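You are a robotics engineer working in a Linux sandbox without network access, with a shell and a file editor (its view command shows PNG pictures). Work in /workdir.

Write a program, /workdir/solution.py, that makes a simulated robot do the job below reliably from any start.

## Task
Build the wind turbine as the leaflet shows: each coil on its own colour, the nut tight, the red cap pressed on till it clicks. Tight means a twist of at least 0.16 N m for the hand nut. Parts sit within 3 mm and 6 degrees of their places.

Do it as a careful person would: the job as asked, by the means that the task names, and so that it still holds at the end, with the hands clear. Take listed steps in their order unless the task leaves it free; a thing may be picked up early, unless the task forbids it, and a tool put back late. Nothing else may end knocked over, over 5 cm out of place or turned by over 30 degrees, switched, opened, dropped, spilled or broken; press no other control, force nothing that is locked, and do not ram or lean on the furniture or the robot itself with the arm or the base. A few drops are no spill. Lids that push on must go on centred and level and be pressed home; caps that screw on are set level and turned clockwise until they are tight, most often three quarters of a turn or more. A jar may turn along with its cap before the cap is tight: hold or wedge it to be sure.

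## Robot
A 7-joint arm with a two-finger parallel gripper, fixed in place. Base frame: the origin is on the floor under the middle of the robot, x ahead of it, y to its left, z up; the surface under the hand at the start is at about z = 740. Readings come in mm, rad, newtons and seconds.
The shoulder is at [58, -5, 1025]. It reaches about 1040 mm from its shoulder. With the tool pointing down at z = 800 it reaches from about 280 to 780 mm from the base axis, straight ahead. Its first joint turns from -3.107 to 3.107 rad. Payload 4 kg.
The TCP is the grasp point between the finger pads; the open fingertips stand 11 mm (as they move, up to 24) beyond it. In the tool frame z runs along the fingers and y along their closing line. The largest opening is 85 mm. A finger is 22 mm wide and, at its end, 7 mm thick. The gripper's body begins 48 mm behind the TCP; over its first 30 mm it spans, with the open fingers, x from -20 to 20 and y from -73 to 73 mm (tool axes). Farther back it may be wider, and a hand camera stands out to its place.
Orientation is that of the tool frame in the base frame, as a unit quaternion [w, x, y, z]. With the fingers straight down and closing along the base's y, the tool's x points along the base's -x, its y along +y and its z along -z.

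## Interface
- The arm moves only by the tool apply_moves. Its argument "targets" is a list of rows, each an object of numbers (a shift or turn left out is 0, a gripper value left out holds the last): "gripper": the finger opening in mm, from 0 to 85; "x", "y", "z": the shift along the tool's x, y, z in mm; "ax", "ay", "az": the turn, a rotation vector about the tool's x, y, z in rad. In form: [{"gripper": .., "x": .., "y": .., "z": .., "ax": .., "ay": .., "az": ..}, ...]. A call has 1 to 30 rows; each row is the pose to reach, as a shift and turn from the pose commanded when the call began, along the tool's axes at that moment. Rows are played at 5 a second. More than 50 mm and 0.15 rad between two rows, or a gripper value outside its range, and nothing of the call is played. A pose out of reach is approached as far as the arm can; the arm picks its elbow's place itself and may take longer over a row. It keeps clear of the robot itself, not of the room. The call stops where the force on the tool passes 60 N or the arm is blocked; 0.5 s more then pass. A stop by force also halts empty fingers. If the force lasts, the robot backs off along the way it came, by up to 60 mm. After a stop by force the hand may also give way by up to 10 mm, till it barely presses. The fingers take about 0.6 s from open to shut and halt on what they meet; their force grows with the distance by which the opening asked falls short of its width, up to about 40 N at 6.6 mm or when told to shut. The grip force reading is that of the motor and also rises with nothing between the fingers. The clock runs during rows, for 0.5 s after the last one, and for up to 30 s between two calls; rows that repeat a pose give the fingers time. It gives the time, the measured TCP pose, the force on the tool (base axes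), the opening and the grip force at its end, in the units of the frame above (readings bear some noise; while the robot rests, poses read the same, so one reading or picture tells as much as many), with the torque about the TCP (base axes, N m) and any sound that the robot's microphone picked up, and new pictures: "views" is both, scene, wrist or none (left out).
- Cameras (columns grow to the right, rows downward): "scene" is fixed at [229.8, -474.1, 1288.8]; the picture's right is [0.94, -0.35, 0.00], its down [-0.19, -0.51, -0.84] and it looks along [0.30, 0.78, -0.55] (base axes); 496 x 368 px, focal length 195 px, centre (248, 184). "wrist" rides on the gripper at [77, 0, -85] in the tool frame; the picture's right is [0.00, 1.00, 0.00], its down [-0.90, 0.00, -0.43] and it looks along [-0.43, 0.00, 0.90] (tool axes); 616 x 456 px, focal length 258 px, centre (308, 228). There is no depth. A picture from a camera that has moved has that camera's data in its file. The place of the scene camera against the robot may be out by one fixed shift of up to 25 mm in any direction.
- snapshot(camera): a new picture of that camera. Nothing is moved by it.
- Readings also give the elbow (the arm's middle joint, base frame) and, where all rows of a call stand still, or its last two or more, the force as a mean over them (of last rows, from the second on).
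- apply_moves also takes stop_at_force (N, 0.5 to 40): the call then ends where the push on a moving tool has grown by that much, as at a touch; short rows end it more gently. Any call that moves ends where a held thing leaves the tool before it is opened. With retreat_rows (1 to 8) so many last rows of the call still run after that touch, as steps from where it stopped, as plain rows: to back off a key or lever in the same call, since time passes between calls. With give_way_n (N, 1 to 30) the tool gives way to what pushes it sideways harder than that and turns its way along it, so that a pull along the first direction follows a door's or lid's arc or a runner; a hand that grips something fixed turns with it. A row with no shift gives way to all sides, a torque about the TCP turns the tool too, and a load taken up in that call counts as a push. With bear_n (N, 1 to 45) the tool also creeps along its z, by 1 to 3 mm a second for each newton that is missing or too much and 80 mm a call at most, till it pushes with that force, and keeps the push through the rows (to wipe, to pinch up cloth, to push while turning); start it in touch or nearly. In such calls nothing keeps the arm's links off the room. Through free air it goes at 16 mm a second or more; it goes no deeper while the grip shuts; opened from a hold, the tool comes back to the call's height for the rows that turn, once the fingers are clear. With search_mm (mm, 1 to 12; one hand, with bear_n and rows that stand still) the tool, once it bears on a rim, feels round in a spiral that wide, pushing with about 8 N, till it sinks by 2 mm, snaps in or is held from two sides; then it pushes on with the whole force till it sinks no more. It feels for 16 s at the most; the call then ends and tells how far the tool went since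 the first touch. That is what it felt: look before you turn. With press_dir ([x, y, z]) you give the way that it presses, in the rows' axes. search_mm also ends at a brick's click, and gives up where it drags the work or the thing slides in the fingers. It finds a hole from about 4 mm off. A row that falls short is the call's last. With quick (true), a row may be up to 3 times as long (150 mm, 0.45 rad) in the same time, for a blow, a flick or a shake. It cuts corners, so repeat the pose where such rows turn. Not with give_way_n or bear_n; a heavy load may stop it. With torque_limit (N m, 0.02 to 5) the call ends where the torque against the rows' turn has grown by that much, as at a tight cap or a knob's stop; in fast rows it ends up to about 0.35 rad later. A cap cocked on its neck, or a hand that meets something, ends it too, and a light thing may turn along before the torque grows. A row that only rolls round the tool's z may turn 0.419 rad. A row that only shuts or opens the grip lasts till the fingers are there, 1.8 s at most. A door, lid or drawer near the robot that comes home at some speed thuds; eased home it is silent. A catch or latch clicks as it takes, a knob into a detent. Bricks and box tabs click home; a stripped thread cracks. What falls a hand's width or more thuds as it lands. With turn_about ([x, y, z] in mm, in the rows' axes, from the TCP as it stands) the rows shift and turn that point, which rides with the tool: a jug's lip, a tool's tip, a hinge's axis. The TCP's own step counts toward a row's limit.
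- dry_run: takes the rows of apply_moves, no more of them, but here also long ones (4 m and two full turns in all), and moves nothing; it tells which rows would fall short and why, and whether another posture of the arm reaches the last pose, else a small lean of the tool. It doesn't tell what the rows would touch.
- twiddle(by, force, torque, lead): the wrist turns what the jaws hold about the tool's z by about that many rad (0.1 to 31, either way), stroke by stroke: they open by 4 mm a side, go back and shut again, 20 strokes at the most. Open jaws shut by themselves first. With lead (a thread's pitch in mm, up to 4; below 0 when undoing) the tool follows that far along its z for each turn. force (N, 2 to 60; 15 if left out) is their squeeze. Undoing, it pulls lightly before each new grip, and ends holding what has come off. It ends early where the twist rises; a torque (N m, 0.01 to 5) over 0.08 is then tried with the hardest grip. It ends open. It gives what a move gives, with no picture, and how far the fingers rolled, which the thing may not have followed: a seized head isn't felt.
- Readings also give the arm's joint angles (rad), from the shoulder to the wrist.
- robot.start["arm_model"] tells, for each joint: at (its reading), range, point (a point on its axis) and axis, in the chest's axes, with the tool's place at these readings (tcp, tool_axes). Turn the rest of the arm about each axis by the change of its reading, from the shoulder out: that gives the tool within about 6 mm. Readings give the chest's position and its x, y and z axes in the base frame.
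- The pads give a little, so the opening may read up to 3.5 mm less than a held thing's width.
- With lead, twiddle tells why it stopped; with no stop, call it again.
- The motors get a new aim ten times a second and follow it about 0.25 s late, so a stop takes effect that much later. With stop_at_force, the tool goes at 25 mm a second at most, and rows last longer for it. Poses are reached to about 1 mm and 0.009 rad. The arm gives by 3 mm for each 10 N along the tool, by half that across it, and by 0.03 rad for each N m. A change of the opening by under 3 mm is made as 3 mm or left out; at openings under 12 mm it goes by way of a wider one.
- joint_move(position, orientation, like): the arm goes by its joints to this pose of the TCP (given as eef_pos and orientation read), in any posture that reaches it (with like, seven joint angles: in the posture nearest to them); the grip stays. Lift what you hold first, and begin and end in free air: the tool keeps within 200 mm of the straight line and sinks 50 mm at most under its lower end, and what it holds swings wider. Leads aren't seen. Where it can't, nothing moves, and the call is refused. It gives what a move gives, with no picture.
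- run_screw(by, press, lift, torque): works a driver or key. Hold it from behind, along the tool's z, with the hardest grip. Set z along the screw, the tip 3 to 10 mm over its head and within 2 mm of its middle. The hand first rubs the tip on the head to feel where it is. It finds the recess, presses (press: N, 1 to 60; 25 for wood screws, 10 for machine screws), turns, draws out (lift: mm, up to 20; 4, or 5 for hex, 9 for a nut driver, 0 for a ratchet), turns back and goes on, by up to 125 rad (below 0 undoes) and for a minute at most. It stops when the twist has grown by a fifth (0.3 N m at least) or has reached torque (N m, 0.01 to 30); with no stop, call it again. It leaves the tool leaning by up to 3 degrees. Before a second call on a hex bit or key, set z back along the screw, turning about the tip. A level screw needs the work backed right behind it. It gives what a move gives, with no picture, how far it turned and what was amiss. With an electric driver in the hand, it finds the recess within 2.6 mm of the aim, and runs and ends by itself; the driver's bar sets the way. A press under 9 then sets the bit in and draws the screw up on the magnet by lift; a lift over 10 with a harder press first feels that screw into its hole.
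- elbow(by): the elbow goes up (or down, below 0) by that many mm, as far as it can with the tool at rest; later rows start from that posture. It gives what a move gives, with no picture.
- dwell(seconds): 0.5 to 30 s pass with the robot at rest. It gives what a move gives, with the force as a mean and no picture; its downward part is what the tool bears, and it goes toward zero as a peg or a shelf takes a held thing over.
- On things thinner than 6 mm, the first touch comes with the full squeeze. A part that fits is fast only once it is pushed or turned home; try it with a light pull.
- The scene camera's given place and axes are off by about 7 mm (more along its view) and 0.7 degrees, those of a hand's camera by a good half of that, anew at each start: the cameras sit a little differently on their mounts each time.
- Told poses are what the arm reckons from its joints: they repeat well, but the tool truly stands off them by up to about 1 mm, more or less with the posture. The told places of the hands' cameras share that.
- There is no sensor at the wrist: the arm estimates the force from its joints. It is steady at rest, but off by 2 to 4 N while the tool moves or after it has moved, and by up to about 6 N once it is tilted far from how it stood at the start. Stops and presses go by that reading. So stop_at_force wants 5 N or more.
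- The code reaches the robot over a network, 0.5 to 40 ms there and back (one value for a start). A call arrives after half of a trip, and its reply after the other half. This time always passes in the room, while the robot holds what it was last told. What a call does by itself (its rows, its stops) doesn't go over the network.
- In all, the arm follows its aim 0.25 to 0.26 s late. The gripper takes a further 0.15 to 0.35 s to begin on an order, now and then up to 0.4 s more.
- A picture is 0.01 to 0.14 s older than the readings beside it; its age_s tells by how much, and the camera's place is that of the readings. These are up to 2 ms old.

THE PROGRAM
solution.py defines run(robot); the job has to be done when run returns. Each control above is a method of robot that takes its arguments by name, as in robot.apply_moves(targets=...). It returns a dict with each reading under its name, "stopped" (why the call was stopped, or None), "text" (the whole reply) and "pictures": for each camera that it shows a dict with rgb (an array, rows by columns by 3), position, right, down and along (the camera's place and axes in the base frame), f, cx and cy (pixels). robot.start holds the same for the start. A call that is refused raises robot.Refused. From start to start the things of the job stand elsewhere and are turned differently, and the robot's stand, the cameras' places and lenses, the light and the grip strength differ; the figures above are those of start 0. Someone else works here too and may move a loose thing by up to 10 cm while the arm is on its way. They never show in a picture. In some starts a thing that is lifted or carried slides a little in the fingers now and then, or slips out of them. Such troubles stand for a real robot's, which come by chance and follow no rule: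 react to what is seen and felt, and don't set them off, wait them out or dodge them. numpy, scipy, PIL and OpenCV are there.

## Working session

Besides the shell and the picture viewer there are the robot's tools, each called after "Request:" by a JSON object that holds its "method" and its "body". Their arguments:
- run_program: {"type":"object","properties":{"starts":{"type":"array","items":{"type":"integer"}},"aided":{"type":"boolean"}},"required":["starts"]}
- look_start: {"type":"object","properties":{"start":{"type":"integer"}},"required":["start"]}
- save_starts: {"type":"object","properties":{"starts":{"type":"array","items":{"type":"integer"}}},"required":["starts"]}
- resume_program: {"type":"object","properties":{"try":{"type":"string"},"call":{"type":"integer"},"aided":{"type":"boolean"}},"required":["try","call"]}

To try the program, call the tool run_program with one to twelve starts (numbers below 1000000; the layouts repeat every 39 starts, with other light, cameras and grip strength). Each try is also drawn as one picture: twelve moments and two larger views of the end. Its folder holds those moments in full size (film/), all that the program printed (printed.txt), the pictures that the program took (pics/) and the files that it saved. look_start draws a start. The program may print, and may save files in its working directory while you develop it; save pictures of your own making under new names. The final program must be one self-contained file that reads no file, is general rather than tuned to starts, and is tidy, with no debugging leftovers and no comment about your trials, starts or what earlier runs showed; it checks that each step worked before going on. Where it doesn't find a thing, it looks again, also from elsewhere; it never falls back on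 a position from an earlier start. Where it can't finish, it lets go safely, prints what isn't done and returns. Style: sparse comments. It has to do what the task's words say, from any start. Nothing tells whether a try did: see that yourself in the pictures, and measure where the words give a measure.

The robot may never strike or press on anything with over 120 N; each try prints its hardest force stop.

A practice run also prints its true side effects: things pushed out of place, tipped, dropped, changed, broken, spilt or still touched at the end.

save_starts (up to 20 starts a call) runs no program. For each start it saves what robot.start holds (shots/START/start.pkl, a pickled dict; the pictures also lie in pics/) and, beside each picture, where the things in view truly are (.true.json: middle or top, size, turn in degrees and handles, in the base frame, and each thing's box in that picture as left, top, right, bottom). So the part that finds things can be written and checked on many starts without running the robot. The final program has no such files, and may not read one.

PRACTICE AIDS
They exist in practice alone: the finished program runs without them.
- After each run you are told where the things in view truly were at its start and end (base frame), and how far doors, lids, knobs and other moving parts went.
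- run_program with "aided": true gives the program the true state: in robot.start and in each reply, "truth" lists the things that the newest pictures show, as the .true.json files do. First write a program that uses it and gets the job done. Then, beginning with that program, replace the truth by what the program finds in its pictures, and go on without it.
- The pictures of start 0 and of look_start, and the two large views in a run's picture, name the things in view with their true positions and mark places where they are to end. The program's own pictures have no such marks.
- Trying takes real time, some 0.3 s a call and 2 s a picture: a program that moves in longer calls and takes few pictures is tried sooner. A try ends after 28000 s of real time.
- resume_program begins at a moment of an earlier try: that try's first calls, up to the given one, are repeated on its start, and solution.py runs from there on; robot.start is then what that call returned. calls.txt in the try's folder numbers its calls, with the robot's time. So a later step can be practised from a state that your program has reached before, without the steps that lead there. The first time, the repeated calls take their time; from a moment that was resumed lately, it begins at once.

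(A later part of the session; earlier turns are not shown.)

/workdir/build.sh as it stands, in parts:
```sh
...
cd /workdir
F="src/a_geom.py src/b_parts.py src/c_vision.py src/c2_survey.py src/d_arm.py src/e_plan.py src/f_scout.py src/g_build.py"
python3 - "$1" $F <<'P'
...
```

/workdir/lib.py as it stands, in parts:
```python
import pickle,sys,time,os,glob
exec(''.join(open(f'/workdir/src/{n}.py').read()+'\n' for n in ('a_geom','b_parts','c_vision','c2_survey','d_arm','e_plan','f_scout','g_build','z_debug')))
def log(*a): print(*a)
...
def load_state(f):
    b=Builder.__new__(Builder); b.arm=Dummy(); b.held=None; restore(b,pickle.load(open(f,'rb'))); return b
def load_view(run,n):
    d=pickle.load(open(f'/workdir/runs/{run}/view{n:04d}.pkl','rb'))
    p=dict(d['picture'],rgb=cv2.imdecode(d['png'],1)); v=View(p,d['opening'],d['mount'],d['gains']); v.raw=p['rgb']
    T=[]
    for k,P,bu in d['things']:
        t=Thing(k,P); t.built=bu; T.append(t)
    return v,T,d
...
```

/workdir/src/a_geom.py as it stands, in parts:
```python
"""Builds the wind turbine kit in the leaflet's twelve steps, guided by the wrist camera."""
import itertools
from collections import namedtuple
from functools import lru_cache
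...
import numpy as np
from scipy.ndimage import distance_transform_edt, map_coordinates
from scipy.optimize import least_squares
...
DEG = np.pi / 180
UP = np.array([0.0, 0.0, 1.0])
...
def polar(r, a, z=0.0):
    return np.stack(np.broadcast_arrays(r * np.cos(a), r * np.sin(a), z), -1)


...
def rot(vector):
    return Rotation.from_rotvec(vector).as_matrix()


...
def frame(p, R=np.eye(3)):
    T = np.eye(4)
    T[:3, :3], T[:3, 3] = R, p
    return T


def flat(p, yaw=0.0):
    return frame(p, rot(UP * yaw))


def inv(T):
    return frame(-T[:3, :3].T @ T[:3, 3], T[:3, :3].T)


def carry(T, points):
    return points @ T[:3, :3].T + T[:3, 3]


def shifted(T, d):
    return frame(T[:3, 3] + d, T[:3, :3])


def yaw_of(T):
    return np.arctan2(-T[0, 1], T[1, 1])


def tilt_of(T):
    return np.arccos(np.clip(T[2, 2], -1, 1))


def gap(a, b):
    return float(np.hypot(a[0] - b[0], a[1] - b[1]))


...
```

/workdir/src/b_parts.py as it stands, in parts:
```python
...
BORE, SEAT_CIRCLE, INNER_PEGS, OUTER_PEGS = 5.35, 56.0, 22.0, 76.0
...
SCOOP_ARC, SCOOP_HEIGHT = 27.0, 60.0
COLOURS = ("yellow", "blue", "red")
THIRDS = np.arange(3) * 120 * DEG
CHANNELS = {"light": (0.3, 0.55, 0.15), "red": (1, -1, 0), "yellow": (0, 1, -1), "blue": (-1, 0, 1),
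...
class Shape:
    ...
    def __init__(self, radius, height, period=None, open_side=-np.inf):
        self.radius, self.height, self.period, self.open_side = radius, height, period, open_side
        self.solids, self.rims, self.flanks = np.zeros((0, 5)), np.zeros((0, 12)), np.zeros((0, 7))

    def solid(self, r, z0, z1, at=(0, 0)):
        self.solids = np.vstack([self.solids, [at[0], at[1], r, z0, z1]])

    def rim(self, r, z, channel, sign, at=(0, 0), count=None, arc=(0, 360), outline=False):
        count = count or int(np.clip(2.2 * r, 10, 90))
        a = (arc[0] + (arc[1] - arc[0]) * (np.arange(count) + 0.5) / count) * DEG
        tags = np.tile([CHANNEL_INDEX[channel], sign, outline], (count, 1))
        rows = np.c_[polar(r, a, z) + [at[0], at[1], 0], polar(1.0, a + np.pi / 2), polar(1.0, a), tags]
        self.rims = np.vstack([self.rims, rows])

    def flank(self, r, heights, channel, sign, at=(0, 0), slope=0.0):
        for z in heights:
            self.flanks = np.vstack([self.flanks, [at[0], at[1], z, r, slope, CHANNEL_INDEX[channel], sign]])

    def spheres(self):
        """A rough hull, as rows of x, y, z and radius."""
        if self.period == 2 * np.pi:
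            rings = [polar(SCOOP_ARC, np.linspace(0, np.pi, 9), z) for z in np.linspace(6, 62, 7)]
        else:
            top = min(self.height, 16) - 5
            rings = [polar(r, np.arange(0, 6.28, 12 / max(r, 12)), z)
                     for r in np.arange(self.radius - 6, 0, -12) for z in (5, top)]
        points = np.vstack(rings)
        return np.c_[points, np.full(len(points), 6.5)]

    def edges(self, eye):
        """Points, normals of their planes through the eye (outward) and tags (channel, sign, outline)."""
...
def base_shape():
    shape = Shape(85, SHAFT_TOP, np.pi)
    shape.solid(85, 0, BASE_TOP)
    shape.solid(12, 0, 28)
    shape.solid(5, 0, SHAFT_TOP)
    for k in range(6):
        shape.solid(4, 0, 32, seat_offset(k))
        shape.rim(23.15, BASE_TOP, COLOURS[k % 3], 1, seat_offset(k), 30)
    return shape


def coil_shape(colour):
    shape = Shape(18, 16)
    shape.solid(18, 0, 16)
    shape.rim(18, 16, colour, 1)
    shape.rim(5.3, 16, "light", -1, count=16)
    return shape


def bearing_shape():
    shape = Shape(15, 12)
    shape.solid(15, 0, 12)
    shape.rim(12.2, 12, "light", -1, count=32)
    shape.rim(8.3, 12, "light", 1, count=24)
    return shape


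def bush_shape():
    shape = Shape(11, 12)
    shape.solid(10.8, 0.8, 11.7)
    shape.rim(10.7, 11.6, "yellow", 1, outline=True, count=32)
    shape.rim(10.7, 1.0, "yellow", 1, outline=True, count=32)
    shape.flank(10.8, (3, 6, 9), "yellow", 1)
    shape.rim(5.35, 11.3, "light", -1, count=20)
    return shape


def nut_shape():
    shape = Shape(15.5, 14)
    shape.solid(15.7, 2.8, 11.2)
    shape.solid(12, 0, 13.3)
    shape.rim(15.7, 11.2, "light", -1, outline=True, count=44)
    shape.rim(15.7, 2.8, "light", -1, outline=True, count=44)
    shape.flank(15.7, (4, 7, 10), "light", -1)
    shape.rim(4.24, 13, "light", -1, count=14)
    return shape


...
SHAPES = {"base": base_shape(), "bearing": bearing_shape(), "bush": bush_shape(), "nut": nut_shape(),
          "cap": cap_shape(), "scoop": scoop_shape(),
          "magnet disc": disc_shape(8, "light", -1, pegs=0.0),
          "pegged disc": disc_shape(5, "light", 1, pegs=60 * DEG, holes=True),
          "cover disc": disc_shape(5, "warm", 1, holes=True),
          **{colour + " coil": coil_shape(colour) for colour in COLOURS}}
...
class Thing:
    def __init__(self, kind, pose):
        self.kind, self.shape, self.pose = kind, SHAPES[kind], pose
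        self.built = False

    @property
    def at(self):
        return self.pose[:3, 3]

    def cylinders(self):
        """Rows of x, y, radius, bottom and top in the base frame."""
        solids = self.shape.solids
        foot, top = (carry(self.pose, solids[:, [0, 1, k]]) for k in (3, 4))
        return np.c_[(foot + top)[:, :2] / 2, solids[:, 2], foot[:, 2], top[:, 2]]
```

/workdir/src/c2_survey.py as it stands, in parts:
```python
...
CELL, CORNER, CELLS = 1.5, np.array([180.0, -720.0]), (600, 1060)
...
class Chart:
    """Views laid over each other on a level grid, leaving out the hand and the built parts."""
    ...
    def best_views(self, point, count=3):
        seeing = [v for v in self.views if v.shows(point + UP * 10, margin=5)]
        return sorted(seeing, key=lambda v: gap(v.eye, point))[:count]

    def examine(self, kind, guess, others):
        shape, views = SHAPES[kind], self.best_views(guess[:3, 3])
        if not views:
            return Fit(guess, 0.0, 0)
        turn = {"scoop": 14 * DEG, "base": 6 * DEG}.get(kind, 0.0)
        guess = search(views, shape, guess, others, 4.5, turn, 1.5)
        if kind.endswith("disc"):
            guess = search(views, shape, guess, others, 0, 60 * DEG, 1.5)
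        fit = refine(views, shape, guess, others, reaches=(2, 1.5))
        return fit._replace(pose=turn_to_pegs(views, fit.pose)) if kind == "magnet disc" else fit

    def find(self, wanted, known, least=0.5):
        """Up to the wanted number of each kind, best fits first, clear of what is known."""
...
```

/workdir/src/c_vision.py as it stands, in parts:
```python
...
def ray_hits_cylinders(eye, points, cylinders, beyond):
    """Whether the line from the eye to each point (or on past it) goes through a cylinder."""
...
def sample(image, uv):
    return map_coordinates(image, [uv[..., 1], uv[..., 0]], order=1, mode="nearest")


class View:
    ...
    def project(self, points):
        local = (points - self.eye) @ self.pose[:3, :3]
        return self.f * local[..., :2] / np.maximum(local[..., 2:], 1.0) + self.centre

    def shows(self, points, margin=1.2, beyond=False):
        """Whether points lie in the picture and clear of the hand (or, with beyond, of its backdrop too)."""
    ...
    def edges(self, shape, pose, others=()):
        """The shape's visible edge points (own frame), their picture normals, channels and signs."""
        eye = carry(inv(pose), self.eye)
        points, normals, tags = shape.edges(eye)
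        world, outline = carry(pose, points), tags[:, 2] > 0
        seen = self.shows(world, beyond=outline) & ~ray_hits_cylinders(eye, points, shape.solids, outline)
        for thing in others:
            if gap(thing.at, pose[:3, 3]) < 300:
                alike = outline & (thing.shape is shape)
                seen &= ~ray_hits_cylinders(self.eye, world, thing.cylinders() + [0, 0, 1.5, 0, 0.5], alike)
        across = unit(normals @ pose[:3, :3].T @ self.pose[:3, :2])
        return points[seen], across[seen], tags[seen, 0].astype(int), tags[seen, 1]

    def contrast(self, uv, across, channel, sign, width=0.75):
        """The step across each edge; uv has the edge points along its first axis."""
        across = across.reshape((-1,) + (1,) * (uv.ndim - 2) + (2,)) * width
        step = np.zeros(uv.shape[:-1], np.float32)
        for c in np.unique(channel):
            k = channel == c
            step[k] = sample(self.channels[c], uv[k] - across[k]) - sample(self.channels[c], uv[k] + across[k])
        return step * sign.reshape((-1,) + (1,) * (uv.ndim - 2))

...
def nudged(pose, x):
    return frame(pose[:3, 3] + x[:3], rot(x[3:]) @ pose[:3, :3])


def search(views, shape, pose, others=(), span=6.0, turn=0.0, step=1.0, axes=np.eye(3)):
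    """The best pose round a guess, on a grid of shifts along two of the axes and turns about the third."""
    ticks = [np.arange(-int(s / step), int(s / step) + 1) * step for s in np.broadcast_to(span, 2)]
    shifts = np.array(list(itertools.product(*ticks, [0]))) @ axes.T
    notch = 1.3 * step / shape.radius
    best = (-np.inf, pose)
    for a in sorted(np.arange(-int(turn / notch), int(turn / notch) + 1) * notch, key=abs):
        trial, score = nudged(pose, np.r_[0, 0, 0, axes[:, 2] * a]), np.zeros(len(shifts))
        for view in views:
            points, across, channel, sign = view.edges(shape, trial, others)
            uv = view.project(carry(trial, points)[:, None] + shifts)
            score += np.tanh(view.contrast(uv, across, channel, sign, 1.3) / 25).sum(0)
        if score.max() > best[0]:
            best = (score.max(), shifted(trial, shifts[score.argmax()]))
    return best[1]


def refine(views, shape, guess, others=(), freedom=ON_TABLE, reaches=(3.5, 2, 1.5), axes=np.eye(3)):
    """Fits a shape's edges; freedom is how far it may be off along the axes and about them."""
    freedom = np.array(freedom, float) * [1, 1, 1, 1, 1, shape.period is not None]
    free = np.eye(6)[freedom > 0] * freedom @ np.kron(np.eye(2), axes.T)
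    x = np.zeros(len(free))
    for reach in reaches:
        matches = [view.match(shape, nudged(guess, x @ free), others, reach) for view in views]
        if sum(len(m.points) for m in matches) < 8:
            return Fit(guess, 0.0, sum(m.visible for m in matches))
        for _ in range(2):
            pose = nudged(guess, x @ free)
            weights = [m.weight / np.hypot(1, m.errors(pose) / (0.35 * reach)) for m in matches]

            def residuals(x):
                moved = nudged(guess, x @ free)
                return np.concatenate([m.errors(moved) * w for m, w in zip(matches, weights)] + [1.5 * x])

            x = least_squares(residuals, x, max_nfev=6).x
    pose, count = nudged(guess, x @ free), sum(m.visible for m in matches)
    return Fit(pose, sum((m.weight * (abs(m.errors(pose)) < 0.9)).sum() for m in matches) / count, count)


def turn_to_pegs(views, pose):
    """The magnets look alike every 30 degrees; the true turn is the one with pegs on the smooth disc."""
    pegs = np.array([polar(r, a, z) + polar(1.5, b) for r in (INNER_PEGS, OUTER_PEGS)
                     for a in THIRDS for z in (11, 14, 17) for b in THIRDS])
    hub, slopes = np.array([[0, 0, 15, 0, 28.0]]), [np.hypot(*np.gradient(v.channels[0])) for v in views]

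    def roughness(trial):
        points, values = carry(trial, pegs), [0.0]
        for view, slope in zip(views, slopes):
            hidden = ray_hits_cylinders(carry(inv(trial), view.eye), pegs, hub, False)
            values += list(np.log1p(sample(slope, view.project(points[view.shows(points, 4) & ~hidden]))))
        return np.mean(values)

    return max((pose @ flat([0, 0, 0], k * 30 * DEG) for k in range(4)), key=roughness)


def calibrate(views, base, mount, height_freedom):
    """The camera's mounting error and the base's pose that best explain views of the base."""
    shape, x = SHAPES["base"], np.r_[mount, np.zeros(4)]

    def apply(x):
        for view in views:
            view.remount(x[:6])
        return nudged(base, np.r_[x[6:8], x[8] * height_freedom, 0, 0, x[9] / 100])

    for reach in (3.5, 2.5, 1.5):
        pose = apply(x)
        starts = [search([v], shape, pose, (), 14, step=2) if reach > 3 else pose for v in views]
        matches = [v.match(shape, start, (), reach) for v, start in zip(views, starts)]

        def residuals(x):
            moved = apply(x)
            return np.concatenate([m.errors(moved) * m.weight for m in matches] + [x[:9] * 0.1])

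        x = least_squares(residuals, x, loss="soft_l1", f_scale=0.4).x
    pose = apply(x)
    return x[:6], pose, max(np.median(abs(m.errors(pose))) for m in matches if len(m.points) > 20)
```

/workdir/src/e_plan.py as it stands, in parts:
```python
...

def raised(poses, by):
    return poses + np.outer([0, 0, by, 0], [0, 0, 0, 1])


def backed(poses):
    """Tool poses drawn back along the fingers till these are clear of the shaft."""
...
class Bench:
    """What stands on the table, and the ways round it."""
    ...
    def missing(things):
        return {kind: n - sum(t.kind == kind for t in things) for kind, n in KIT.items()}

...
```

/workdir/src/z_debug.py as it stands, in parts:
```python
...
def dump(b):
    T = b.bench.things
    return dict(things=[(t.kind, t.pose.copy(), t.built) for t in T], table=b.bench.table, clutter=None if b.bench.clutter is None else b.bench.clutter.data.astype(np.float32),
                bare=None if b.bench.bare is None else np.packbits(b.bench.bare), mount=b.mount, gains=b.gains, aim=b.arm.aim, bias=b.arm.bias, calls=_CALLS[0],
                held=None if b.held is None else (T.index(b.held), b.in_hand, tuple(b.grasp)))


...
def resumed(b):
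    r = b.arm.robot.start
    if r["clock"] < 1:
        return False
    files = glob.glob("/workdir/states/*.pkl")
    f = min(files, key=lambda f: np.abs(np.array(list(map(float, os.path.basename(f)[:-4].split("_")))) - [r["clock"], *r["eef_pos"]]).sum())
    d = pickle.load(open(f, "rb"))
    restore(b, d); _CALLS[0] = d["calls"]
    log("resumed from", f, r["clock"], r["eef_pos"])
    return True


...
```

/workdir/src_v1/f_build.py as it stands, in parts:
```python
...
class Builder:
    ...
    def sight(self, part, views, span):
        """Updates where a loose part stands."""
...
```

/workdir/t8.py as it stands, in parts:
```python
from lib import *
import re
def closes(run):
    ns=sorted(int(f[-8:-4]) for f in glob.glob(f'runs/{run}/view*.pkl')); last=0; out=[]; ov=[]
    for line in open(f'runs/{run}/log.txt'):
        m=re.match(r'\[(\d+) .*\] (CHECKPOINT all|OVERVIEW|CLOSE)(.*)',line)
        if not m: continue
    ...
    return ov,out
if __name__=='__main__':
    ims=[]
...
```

View /workdir/v/a.png

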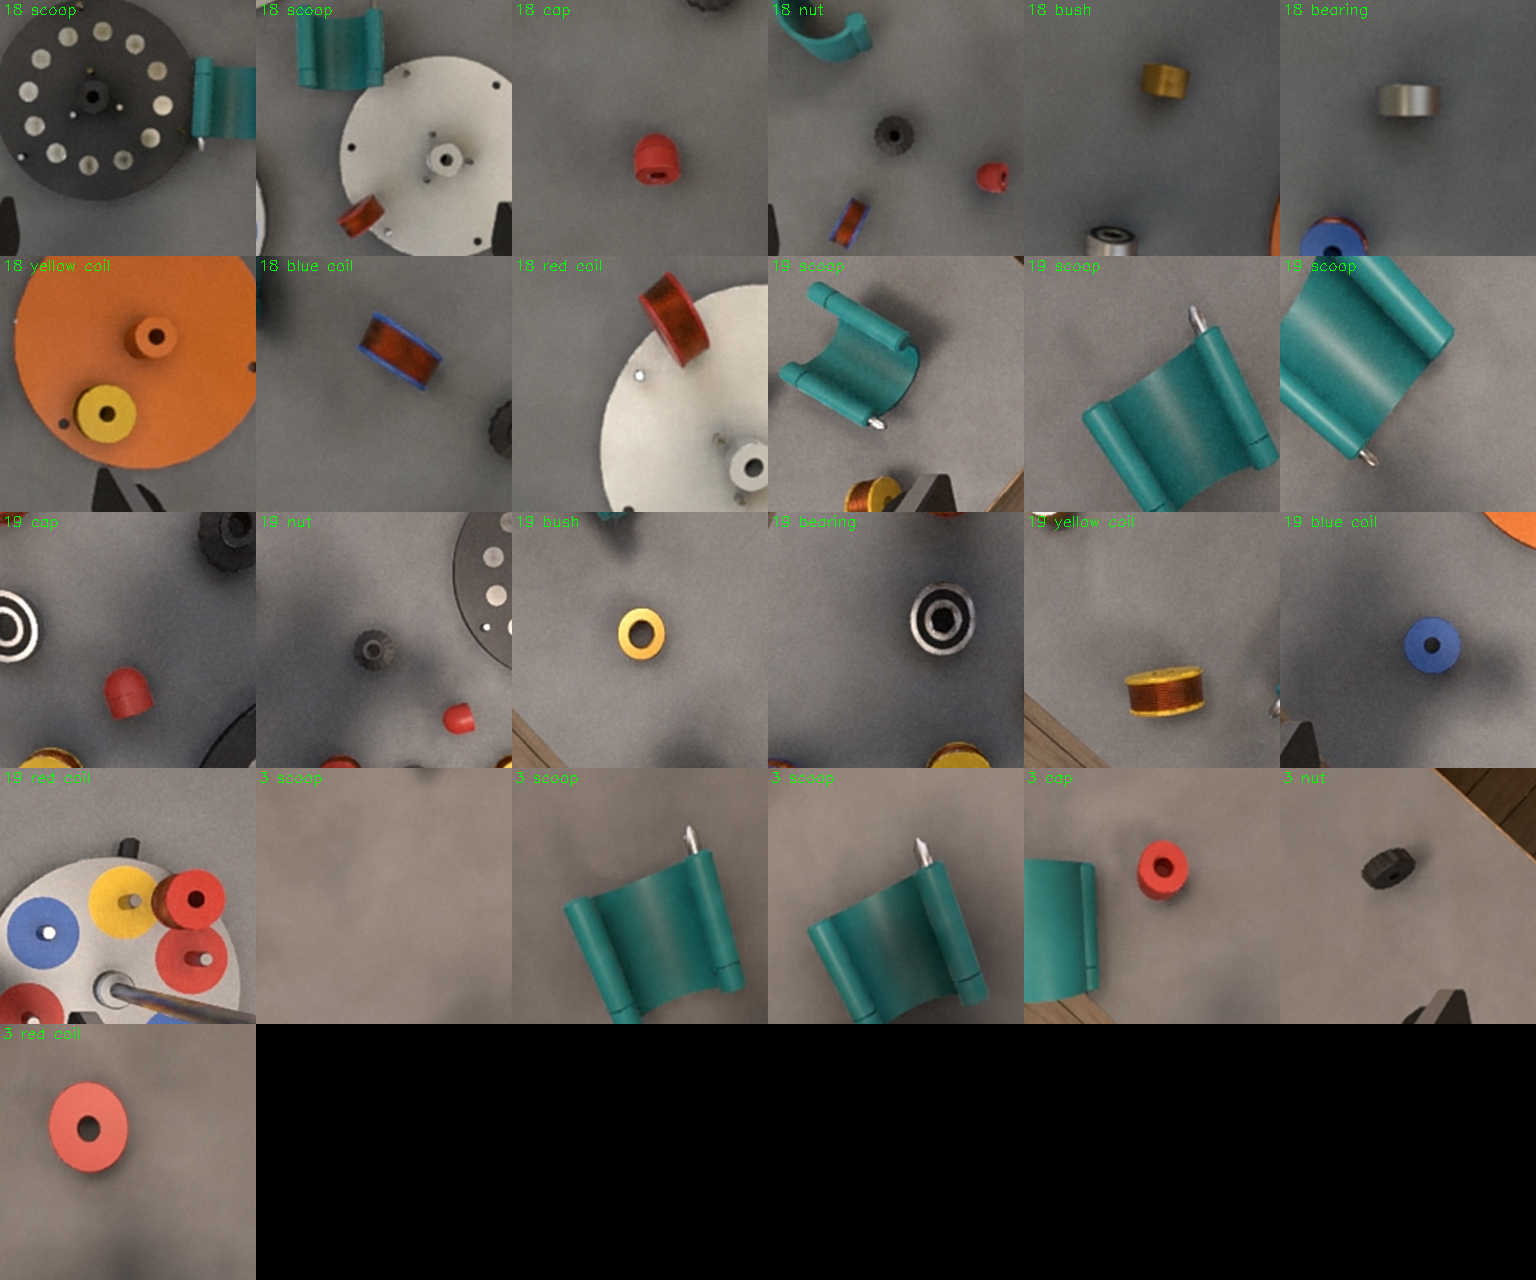

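```bash
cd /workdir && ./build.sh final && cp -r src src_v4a
python3 - <<'E'
p='src/a_geom.py'; s=open(p).read()
s=s.replace('''def yaw_of(T):''','''def raised(poses, by):
    return poses + np.outer([0, 0, by, 0], [0, 0, 0, 1])


def yaw_of(T):''')
open(p,'w').write(s)
p='src/e_plan.py'; s=open(p).read()
s=s.replace('''def raised(poses, by):
    return poses + np.outer([0, 0, by, 0], [0, 0, 0, 1])


''','')
open(p,'w').write(s)

p='src/b_parts.py'; s=open(p).read()
s=s.replace('''np.zeros((0, 12)), np.zeros((0, 7))
''','''np.zeros((0, 12)), np.zeros((0, 7))
        self.fallen = self
''')
s=s.replace('''arc=(0, 360), outline=False):
''','''arc=(0, 360), outline=False, facing=0):
''')
s=s.replace('''        rows = np.c_[polar(r, a, z) + [at[0], at[1], 0], polar(1.0, a + np.pi / 2), polar(1.0, a), tags]
''','''        outward = polar(1.0 - abs(facing), a, facing)
        rows = np.c_[polar(r, a, z) + [at[0], at[1], 0], polar(1.0, a + np.pi / 2), outward, tags]
''')
s=s.replace('''    def spheres(self):''','''    def two_faced(self):
        """Gives the shape a twin, for when it has fallen over, with its top's edges on the underside as well."""
        self.fallen = twin = copy.copy(self)
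        under = self.rims[self.rims[:, 11] == 0] * [1, 1, -1, 1, 1, 1, 1, 1, -1, 1, 1, 1]
        under[:, 2] += self.height
        twin.rims = np.vstack([self.rims, under])
        return twin

    def spheres(self):''')
s=s.replace('''    shape.rim(5.3, 16, "light", -1, count=16)
''','''    shape.rim(5.3, 16, "light", -1, count=16)
    twin = shape.two_faced()
    twin.flank(17.3, (4, 6, 8, 10, 12), "warm", 1)
    for z, facing in ((2, 1), (14, -1)):
        twin.rim(17.7, z, colour, 1, facing=facing)
''')
s=s.replace('''    shape.rim(8.3, 12, "light", 1, count=24)
''','''    shape.rim(8.3, 12, "light", 1, count=24)
    twin = shape.two_faced()
    twin.flank(15, (2, 4, 6, 8, 10), "light", 0)
    for z in (0.3, 11.7):
        twin.rim(14.9, z, "light", 0, outline=True, count=44)
''')
s=s.replace('''    shape.rim(5.35, 11.3, "light", -1, count=20)
''','''    shape.rim(5.35, 11.3, "light", -1, count=20)
    shape.two_faced()
''')
s=s.replace('''    shape.rim(4.24, 13, "light", -1, count=14)
''','''    shape.rim(4.24, 13, "light", -1, count=14)
    shape.two_faced()
''')
a=s.index("    def cylinders(self):")
s=s[:a]+'''    @property
    def slant(self):
        return np.hypot(*self.pose[:2, 2])

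    def cylinders(self):
        """Upright cylinders that enclose it, as rows of x, y, radius, bottom and top in the base frame."""
        solids = self.shape.solids
        foot, top = (carry(self.pose, solids[:, [0, 1, k]]) for k in (3, 4))
        run, rise = self.slant * (solids[:, 4] - solids[:, 3]) / 2, self.slant * solids[:, 2]
        return np.c_[(foot + top)[:, :2] / 2, solids[:, 2] + run,
                     np.minimum(foot, top)[:, 2] - rise, np.maximum(foot, top)[:, 2] + rise]
'''
s=s.replace('''THIRDS = np''','''FALLEN = 20 * DEG
THIRDS = np''')
open(p,'w').write(s)

p='src/a_geom.py'; s=open(p).read()
s=s.replace("import itertools\n","import copy\nimport itertools\n")
open(p,'w').write(s)

p='src/c_vision.py'; s=open(p).read()
s=s.replace("points, normals, tags = shape.edges(eye)","points, normals, tags = (shape.fallen if tilt_of(pose) > FALLEN else shape).edges(eye)")
s=s.replace('''        return step * sign.reshape((-1,) + (1,) * (uv.ndim - 2))''','''        sign = sign.reshape((-1,) + (1,) * (uv.ndim - 2))
        return np.where(sign == 0, abs(step), step * sign)''')
s=s.replace('''def search(views,''','''def agreement(views, shape, pose, others, shifts, width=1.3):
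    """For each shift of a pose, how many of its edge points meet an edge; and how many are in sight."""
    score, count = np.zeros(len(shifts)), 0
    for view in views:
        points, across, channel, sign = view.edges(shape, pose, others)
        uv = view.project(carry(pose, points)[:, None] + shifts)
        score += np.tanh(view.contrast(uv, across, channel, sign, width) / 25).sum(0)
        count += len(points)
    return score, count


def search(views,''')
s=s.replace('''        trial, score = nudged(pose, np.r_[0, 0, 0, axes[:, 2] * a]), np.zeros(len(shifts))
        for view in views:
            points, across, channel, sign = view.edges(shape, trial, others)
            uv = view.project(carry(trial, points)[:, None] + shifts)
            score += np.tanh(view.contrast(uv, across, channel, sign, 1.3) / 25).sum(0)
''','''        trial = nudged(pose, np.r_[0, 0, 0, axes[:, 2] * a])
        score, _ = agreement(views, shape, trial, others, shifts)
''')
s=s.replace('''    freedom = np.array(freedom, float) * [1, 1, 1, 1, 1, shape.period is not None]
''','''    freedom = np.array(freedom, float)
    freedom[5] *= shape.period is not None or axes[:, 2] @ guess[:3, 2] < np.cos(FALLEN)
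''')
a=s.index("def turn_to_pegs"); b=s.index("def calibrate")
s=s[:a]+'''def find_pegs(views, kind, pose):
    """Of the poses that look alike but for the pegs or the pin, the one at which the pictures show these."""
    if kind == "magnet disc":
        pegs = [polar(r, a, z) for r in (INNER_PEGS, OUTER_PEGS) for a in THIRDS for z in (11, 14, 17)]
        poses = [pose @ flat([0, 0, 0], k * 30 * DEG) for k in range(4)]
    elif kind == "scoop" and tilt_of(pose) > FALLEN:
        pegs = [polar(SCOOP_ARC, 0.0, z) for z in (64, 66, 68)]
        poses = [pose, pose @ frame(UP * SCOOP_HEIGHT, rot([0, np.pi, 0]))]
    else:
        return pose
    pegs = (np.array(pegs)[:, None] + polar(1.5, THIRDS)).reshape(-1, 3)
    body = SHAPES[kind].solids[SHAPES[kind].solids[:, 2] != 3]
    slopes = [np.hypot(*np.gradient(v.channels[0])) for v in views]

    def roughness(trial):
        points, values = carry(trial, pegs), [0.0]
        for view, slope in zip(views, slopes):
            hidden = ray_hits_cylinders(carry(inv(trial), view.eye), pegs, body + [0, 0, 2, 0, 2], False)
            values += list(np.log1p(sample(slope, view.project(points[view.shows(points, 4) & ~hidden]))))
        return np.mean(values)

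    return max(poses, key=roughness)


'''+s[b:]
open(p,'w').write(s)
p='src/c2_survey.py'; s=open(p).read()
s=s.replace('''fit._replace(pose=turn_to_pegs(views, fit.pose)) if kind == "magnet disc" else fit''','''fit._replace(pose=find_pegs(views, kind, fit.pose))''')
open(p,'w').write(s)
E
cat > src/c3_stray.py <<'E'
# ---------------------------------------------------------------- finding a part that has fallen

def resting(kind, tilts):
    """Poses of a part at these tilts, with its middle over the origin and its lowest point level with that."""
    poses = []
    for tilt in np.array(tilts) * DEG:
        pose = frame([0, 0, 0], rot([tilt, 0, 0])) @ frame(-UP * SHAPES[kind].height / 2)
        pose = raised(pose, -Thing(kind, pose).cylinders()[:, 3].min())
        poses += [flat([0, 0, 0], a * DEG) @ pose for a in range(0, 360, 15 if tilt or kind == "scoop" else 360)]
    return poses


def scan(views, kind, tilts, points, others, width):
    """For each resting pose, its best merit over the points and the pose at that point; the best come first."""
    centre, found = points.mean(0), []
    for pose in resting(kind, tilts):
        score, count = agreement(views, SHAPES[kind], shifted(pose, centre), others, points - centre, width)
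        found.append((score.max() / (count + 30), shifted(pose, points[score.argmax()])))
    return sorted(found, key=lambda f: -f[0])


def grid(*ticks):
    return np.array(list(itertools.product(*ticks)), float)


def suspects(chart, kind, things, bare):
    """The poses, on the table or on a plate, that look most like a part."""
    shape, found = SHAPES[kind], []
    tilts = (0, 90) if shape.radius < 20 else (0, 90, -90) if kind == "scoop" else (0, 7)
    ticks = np.arange(-30, 30, 2 if shape.radius < 20 else 3)
    tiles = np.c_[CORNER + 60 * grid(range(15), range(26)) + 30, np.full(15 * 26, chart.table)]
    plates = [t for t in things if t.shape.radius > 80]
    plates = [t for t in plates if not t.built] + [t for t in plates if t.built][-1:]
    tops = grid(*[(-60, 0, 60)] * 2, [0])
    for centre in [*tiles, *(t.at + UP * t.shape.thickness + d for t in plates for d in tops)]:
        points = centre + grid(ticks, ticks, [0])
        free = bare[tuple(((points[:, :2] - CORNER) / CELL).astype(int).clip(0, np.array(CELLS) - 1).T)].copy()
        for t in things:
            if -30 < centre[2] - t.at[2] < min(t.shape.height, 60 if t.kind == "scoop" else 4):
                free &= np.linalg.norm((points - t.at)[:, :2], axis=1) > t.shape.radius
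        if free.any() and (views := chart.best_views(centre)):
            found.append(scan(views, kind, tilts, points[free], [t for t in things if t.built], 1.3)[0])
    return sorted(found, key=lambda f: -f[0])


def fit_stray(views, kind, guess, others):
    """Fits a part that may lie, lean or stand on something, near the guess."""
    shape, fits = SHAPES[kind], []
    tilts = {"scoop": (0, 20, -20, 75, -75, 90, -90), "cap": (0, 25, 65, 90, 135, 170)}.get(
        kind, (0, 25, 45, 65, 90) if shape.radius < 20 else (0, 5, 10))
    foot = np.r_[carry(guess, UP * shape.height / 2)[:2], Thing(kind, guess).cylinders()[:, 3].min()]
    points = foot + grid(*[range(-10, 11, 2)] * 2, range(-8, 17, 4))
    for _, pose in scan(views, kind, tilts, points, others, 2.2)[:4]:
        for reaches in ((5, 3.5), (2.5, 1.5)):
            if kind.endswith("disc"):
                pose = search(views, shape, pose, others, 0, 60 * DEG, axes=pose[:3, :3])
            fit = refine(views, shape, pose, others, (5, 5, 5, 0.3, 0.3, 0.3), reaches, pose[:3, :3])
            pose = fit.pose
        fits.append(fit)
    fit = max(fits, key=lambda f: f.quality)
    return fit._replace(pose=find_pegs(views, kind, fit.pose))
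E
sed -i 's/    shape = Shape(85, SHAFT_TOP, np.pi)/&\n    shape.thickness = BASE_TOP/' src/b_parts.py
sed -i 's#src/c2_survey.py #src/c2_survey.py src/c3_stray.py #' build.sh; sed -i "s/'c2_survey',/'c2_survey','c3_stray',/" lib.py
cat > t9.py <<'E'
from t8 import *
import t8
def prep(run,k=0):
    ov,cl=closes(run); V=[load_view(run,n) for n in ov[k]]; T=V[0][1]; V=[v[0] for v in V]
    first=load_state(min((f for f in glob.glob('states/*.pkl') if False),default=f'runs/{run}/first.pkl')).bench
    return V,T,cl,first
if __name__=='__main__':
  for run in sys.argv[1:]:
    V,T,cl,B=prep(run); stack=[t for t in T if t.built]; t0=time.process_time()
    ch=Chart(V,B.table); F=ch.find(Bench.missing(stack),stack); things=stack+F
    print(run,'new',[(t.kind,t.at.round().tolist(),round(float(t.merit),2)) for t in F if not any(u.kind==t.kind and gap(u.at,t.at)<4 for u in T)],flush=True)
    out={}
    for kind,n in Bench.missing(things).items():
        if not n: continue
        t0=time.process_time(); S=suspects(ch,kind,things,B.bare); out[kind]=S[:12]
        print(' ',kind,n,[c[1].round().tolist() for c in cl if c[0]==kind],round(time.process_time()-t0),'s')
        for m,p in S[:n+3]: print('      ',round(m,2),carry(p,UP*SHAPES[kind].height/2).round(),round(tilt_of(p)/DEG),flush=True)
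    pickle.dump(([(t.kind,t.pose,t.built) for t in things],out),open(f'v/sus_{run}.pkl','wb'))
E
export OMP_NUM_THREADS=1; timeout 560 python3 t9.py 019_start7 > v/o0 2>&1 & timeout 560 python3 t9.py 019_start0 > v/o1 2>&1; wait; cat v/o0 v/o1
```

```text
1630 lines
019_start7 new [('cap', [484.0, 237.0, 740.0], 0.67)]
  bearing 1 [[448.0, 155.0, 740.0]] 187 s
       0.43 [478. 364. 755.] 90
       0.4 [480. 362. 755.] 90
       0.36 [462. 182. 755.] 90
       0.34 [396. 332. 755.] 90
  nut 1 [[475.0, 348.0, 740.0]] 91 s
       0.68 [478. 364. 755.] 90
       0.55 [480. 364. 755.] 90
       0.42 [478. 358. 747.] 0
       0.41 [ 605. -121.  760.] 90
019_start0 new [('bearing', [456.0, 525.0, 740.0], 1.0), ('cap', [463.0, 409.0, 740.0], 0.84)]
  bush 1 [[492.0, 300.0, 740.0]] 89 s
       0.49 [618. -40. 756.] 90
       0.49 [510. 286. 751.] 90
       0.45 [614. -64. 756.] 90
       0.4 [682. 150. 764.] 0
  nut 1 [[569.0, -185.0, 740.0]] 73 s
       0.71 [ 564. -202.  756.] 90
       0.43 [644. 150. 765.] 0
       0.42 [618. 618. 761.] 90
       0.4 [730. 158. 756.] 90
  scoop 3 [[480.0, -385.0, 740.0], [723.0, 335.0, 760.0], [468.0, -145.0, 740.0]] 256 s
       0.52 [ 447. -168.  769.] 90
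       0.48 [ 453. -411.  769.] 90
       0.47 [715. 323. 777.] 90
       0.38 [712. 332. 777.] 90
       0.31 [715. 338. 777.] 90
       0.27 [667. 102. 793.] 0
```

```bash
cd /workdir && python3 - <<'E'
p='src/c_vision.py'; s=open(p).read()
s=s.replace('''    return map_coordinates(image, [uv[..., 1], uv[..., 0]], order=1, mode="nearest")''','''    if not len(uv):
        return np.zeros(uv.shape[:-1])
    where = np.float32(uv).reshape(len(uv), -1, 2)
    return cv2.remap(image, where, None, cv2.INTER_LINEAR, borderMode=cv2.BORDER_REPLICATE).reshape(uv.shape[:-1])''')
s=s.replace('''        across = across.reshape((-1,) + (1,) * (uv.ndim - 2) + (2,)) * width
        step = np.zeros(uv.shape[:-1], np.float32)
''','''        uv, across = np.float32(uv), np.float32(across * width)[:, None]
        step = np.zeros(uv.shape[:-1], np.float32)
''')
s=s.replace('''        sign = sign.reshape((-1,) + (1,) * (uv.ndim - 2))
        return np.where(sign == 0, abs(step), step * sign)''','''        return np.where(sign[:, None] == 0, abs(step), step * np.float32(sign)[:, None])''')
s=s.replace('"""The step across each edge; uv has the edge points along its first axis."""','"""The step across each edge; uv has a row of trial places for each edge point."""')
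open(p,'w').write(s)
p='src/a_geom.py'; s=open(p).read()
s=s.replace("distance_transform_edt, map_coordinates","distance_transform_edt")
open(p,'w').write(s)
p='src/c3_stray.py'; s=open(p).read()
s=s.replace('''        poses += [flat([0, 0, 0], a * DEG) @ pose for a in range(0, 360, 15 if tilt or kind == "scoop" else 360)]
''','''        turns = 1 if tilt == 0 and kind != "scoop" else 12 if abs(tilt) == 90 * DEG and kind != "cap" else 24
        poses += [flat([0, 0, 0], k * 15 * DEG) @ pose for k in range(turns)]
''')
open(p,'w').write(s)
E
cat > t0.py <<'E'
from t9 import *
import cProfile,pstats
V,T,cl,B=prep('019_start7'); ch=Chart(V,B.table)
things=[]
for k,P,b in pickle.load(open('v/sus_019_start7.pkl','rb'))[0]: t=Thing(k,P); t.built=b; things.append(t)
cProfile.run("S=suspects(ch,'nut',things,B.bare)",'v/p'); pstats.Stats('v/p').sort_stats('tottime').print_stats(8); print(len(S))
E
OMP_NUM_THREADS=1 python3 t0.py | tail -16 | cut -c1-150
```

```text
Traceback (most recent call last):
  File "/workdir/t0.py", line 5, in <module>
    for k,P,b in pickle.load(open('v/sus_019_start7.pkl','rb'))[0]: t=Thing(k,P); t.built=b; things.append(t)
                             ~~~~^^^^^^^^^^^^^^^^^^^^^^^^^^^^^
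FileNotFoundError: [Errno 2] No such file or directory: 'v/sus_019_start7.pkl'
```

```bash
cd /workdir && sed -i "s/019_start7/019_start0/g" t0.py && OMP_NUM_THREADS=1 python3 t0.py | tail -16 | cut -c1-150
```

```text
Traceback (most recent call last):
  File "/workdir/t0.py", line 5, in <module>
    for k,P,b in pickle.load(open('v/sus_019_start0.pkl','rb'))[0]: t=Thing(k,P); t.built=b; things.append(t)
                             ~~~~^^^^^^^^^^^^^^^^^^^^^^^^^^^^^
FileNotFoundError: [Errno 2] No such file or directory: 'v/sus_019_start0.pkl'
```

```bash
cd /workdir && cat > t0.py <<'E'
from t9 import *
import cProfile,pstats
V,T,cl,B=prep('019_start0'); ch=Chart(V,B.table); stack=[t for t in T if t.built]; things=stack+ch.find(Bench.missing(stack),stack)
cProfile.run("S=suspects(ch,'nut',things,B.bare)",'v/p'); pstats.Stats('v/p').sort_stats('tottime').print_stats(10); print(len(S))
E
OMP_NUM_THREADS=1 python3 t0.py | tail -22 | cut -c1-150
```

```text
Tue Dec 29 02:21:48 2026    v/p

         3789951 function calls in 23.176 seconds

   Ordered by: internal time
   List reduced from 131 to 10 due to restriction <10>

   ncalls  tottime  percall  cumtime  percall filename:lineno(function)
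    18204    6.367    0.000    6.367    0.000 <string>:430(project)
     7995    3.708    0.000    6.298    0.001 <string>:461(contrast)
     2990    2.927    0.001   22.237    0.007 <string>:501(agreement)
    15986    2.259    0.000    2.259    0.000 {remap}
   260347    1.218    0.000    1.218    0.000 {method 'reduce' of 'numpy.ufunc' objects}
    10209    1.176    0.000    2.576    0.000 <string>:434(shows)
    11285    0.645    0.000    0.882    0.000 <string>:388(ray_hits_cylinders)
     7995    0.600    0.000    2.509    0.000 <string>:222(edges)
     7995    0.264    0.000    6.660    0.001 <string>:448(edges)


230
```

```bash
cd /workdir && cat > t9.py <<'E'
from t8 import *
def prep(run,k=0):
    ov,cl=closes(run); V=[load_view(run,n) for n in ov[k]]; T=V[0][1]; V=[v[0] for v in V]
    return V,T,cl,load_state(f'runs/{run}/first.pkl').bench
if __name__=='__main__':
  for run in sys.argv[1:]:
    V,T,cl,B=prep(run); stack=[t for t in T if t.built]; t0=time.process_time()
    ch=Chart(V,B.table); F=ch.find(Bench.missing(stack),stack); things=stack+F
    new=[t for t in F if not any(u.kind==t.kind and gap(u.at,t.at)<4 for u in B.things)]
    print(run,'new',[(t.kind,t.at.round().tolist(),round(float(t.merit),2)) for t in new],flush=True)
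    out={}
    for kind,n in Bench.missing(things).items():
        if not n: continue
        t0=time.process_time(); S=suspects(ch,kind,things,B.bare); out[kind]=S[:12]
        print(' ',kind,n,[c[1][:2].round().tolist() for c in cl if c[0]==kind],round(time.process_time()-t0),'s')
        print('     ',*[f'{m:.2f}{carry(p,UP*SHAPES[kind].height/2).round()}{round(tilt_of(p)/DEG)}' for m,p in S[:n+3]],flush=True)
    pickle.dump(([(t.kind,t.pose,t.built,t in new) for t in things],out),open(f'v/sus_{run}.pkl','wb'))
E
export OMP_NUM_THREADS=1; python3 t9.py 019_start7 019_start10 019_start3 > v/o0 2>&1 & python3 t9.py 019_start0 019_start18 019_start19 > v/o1 2>&1; wait; cat v/o0 v/o1
```

```text
Still running in the background as job /tmp/bash_jobs.1000/f5376557603c (pid 1672).
```

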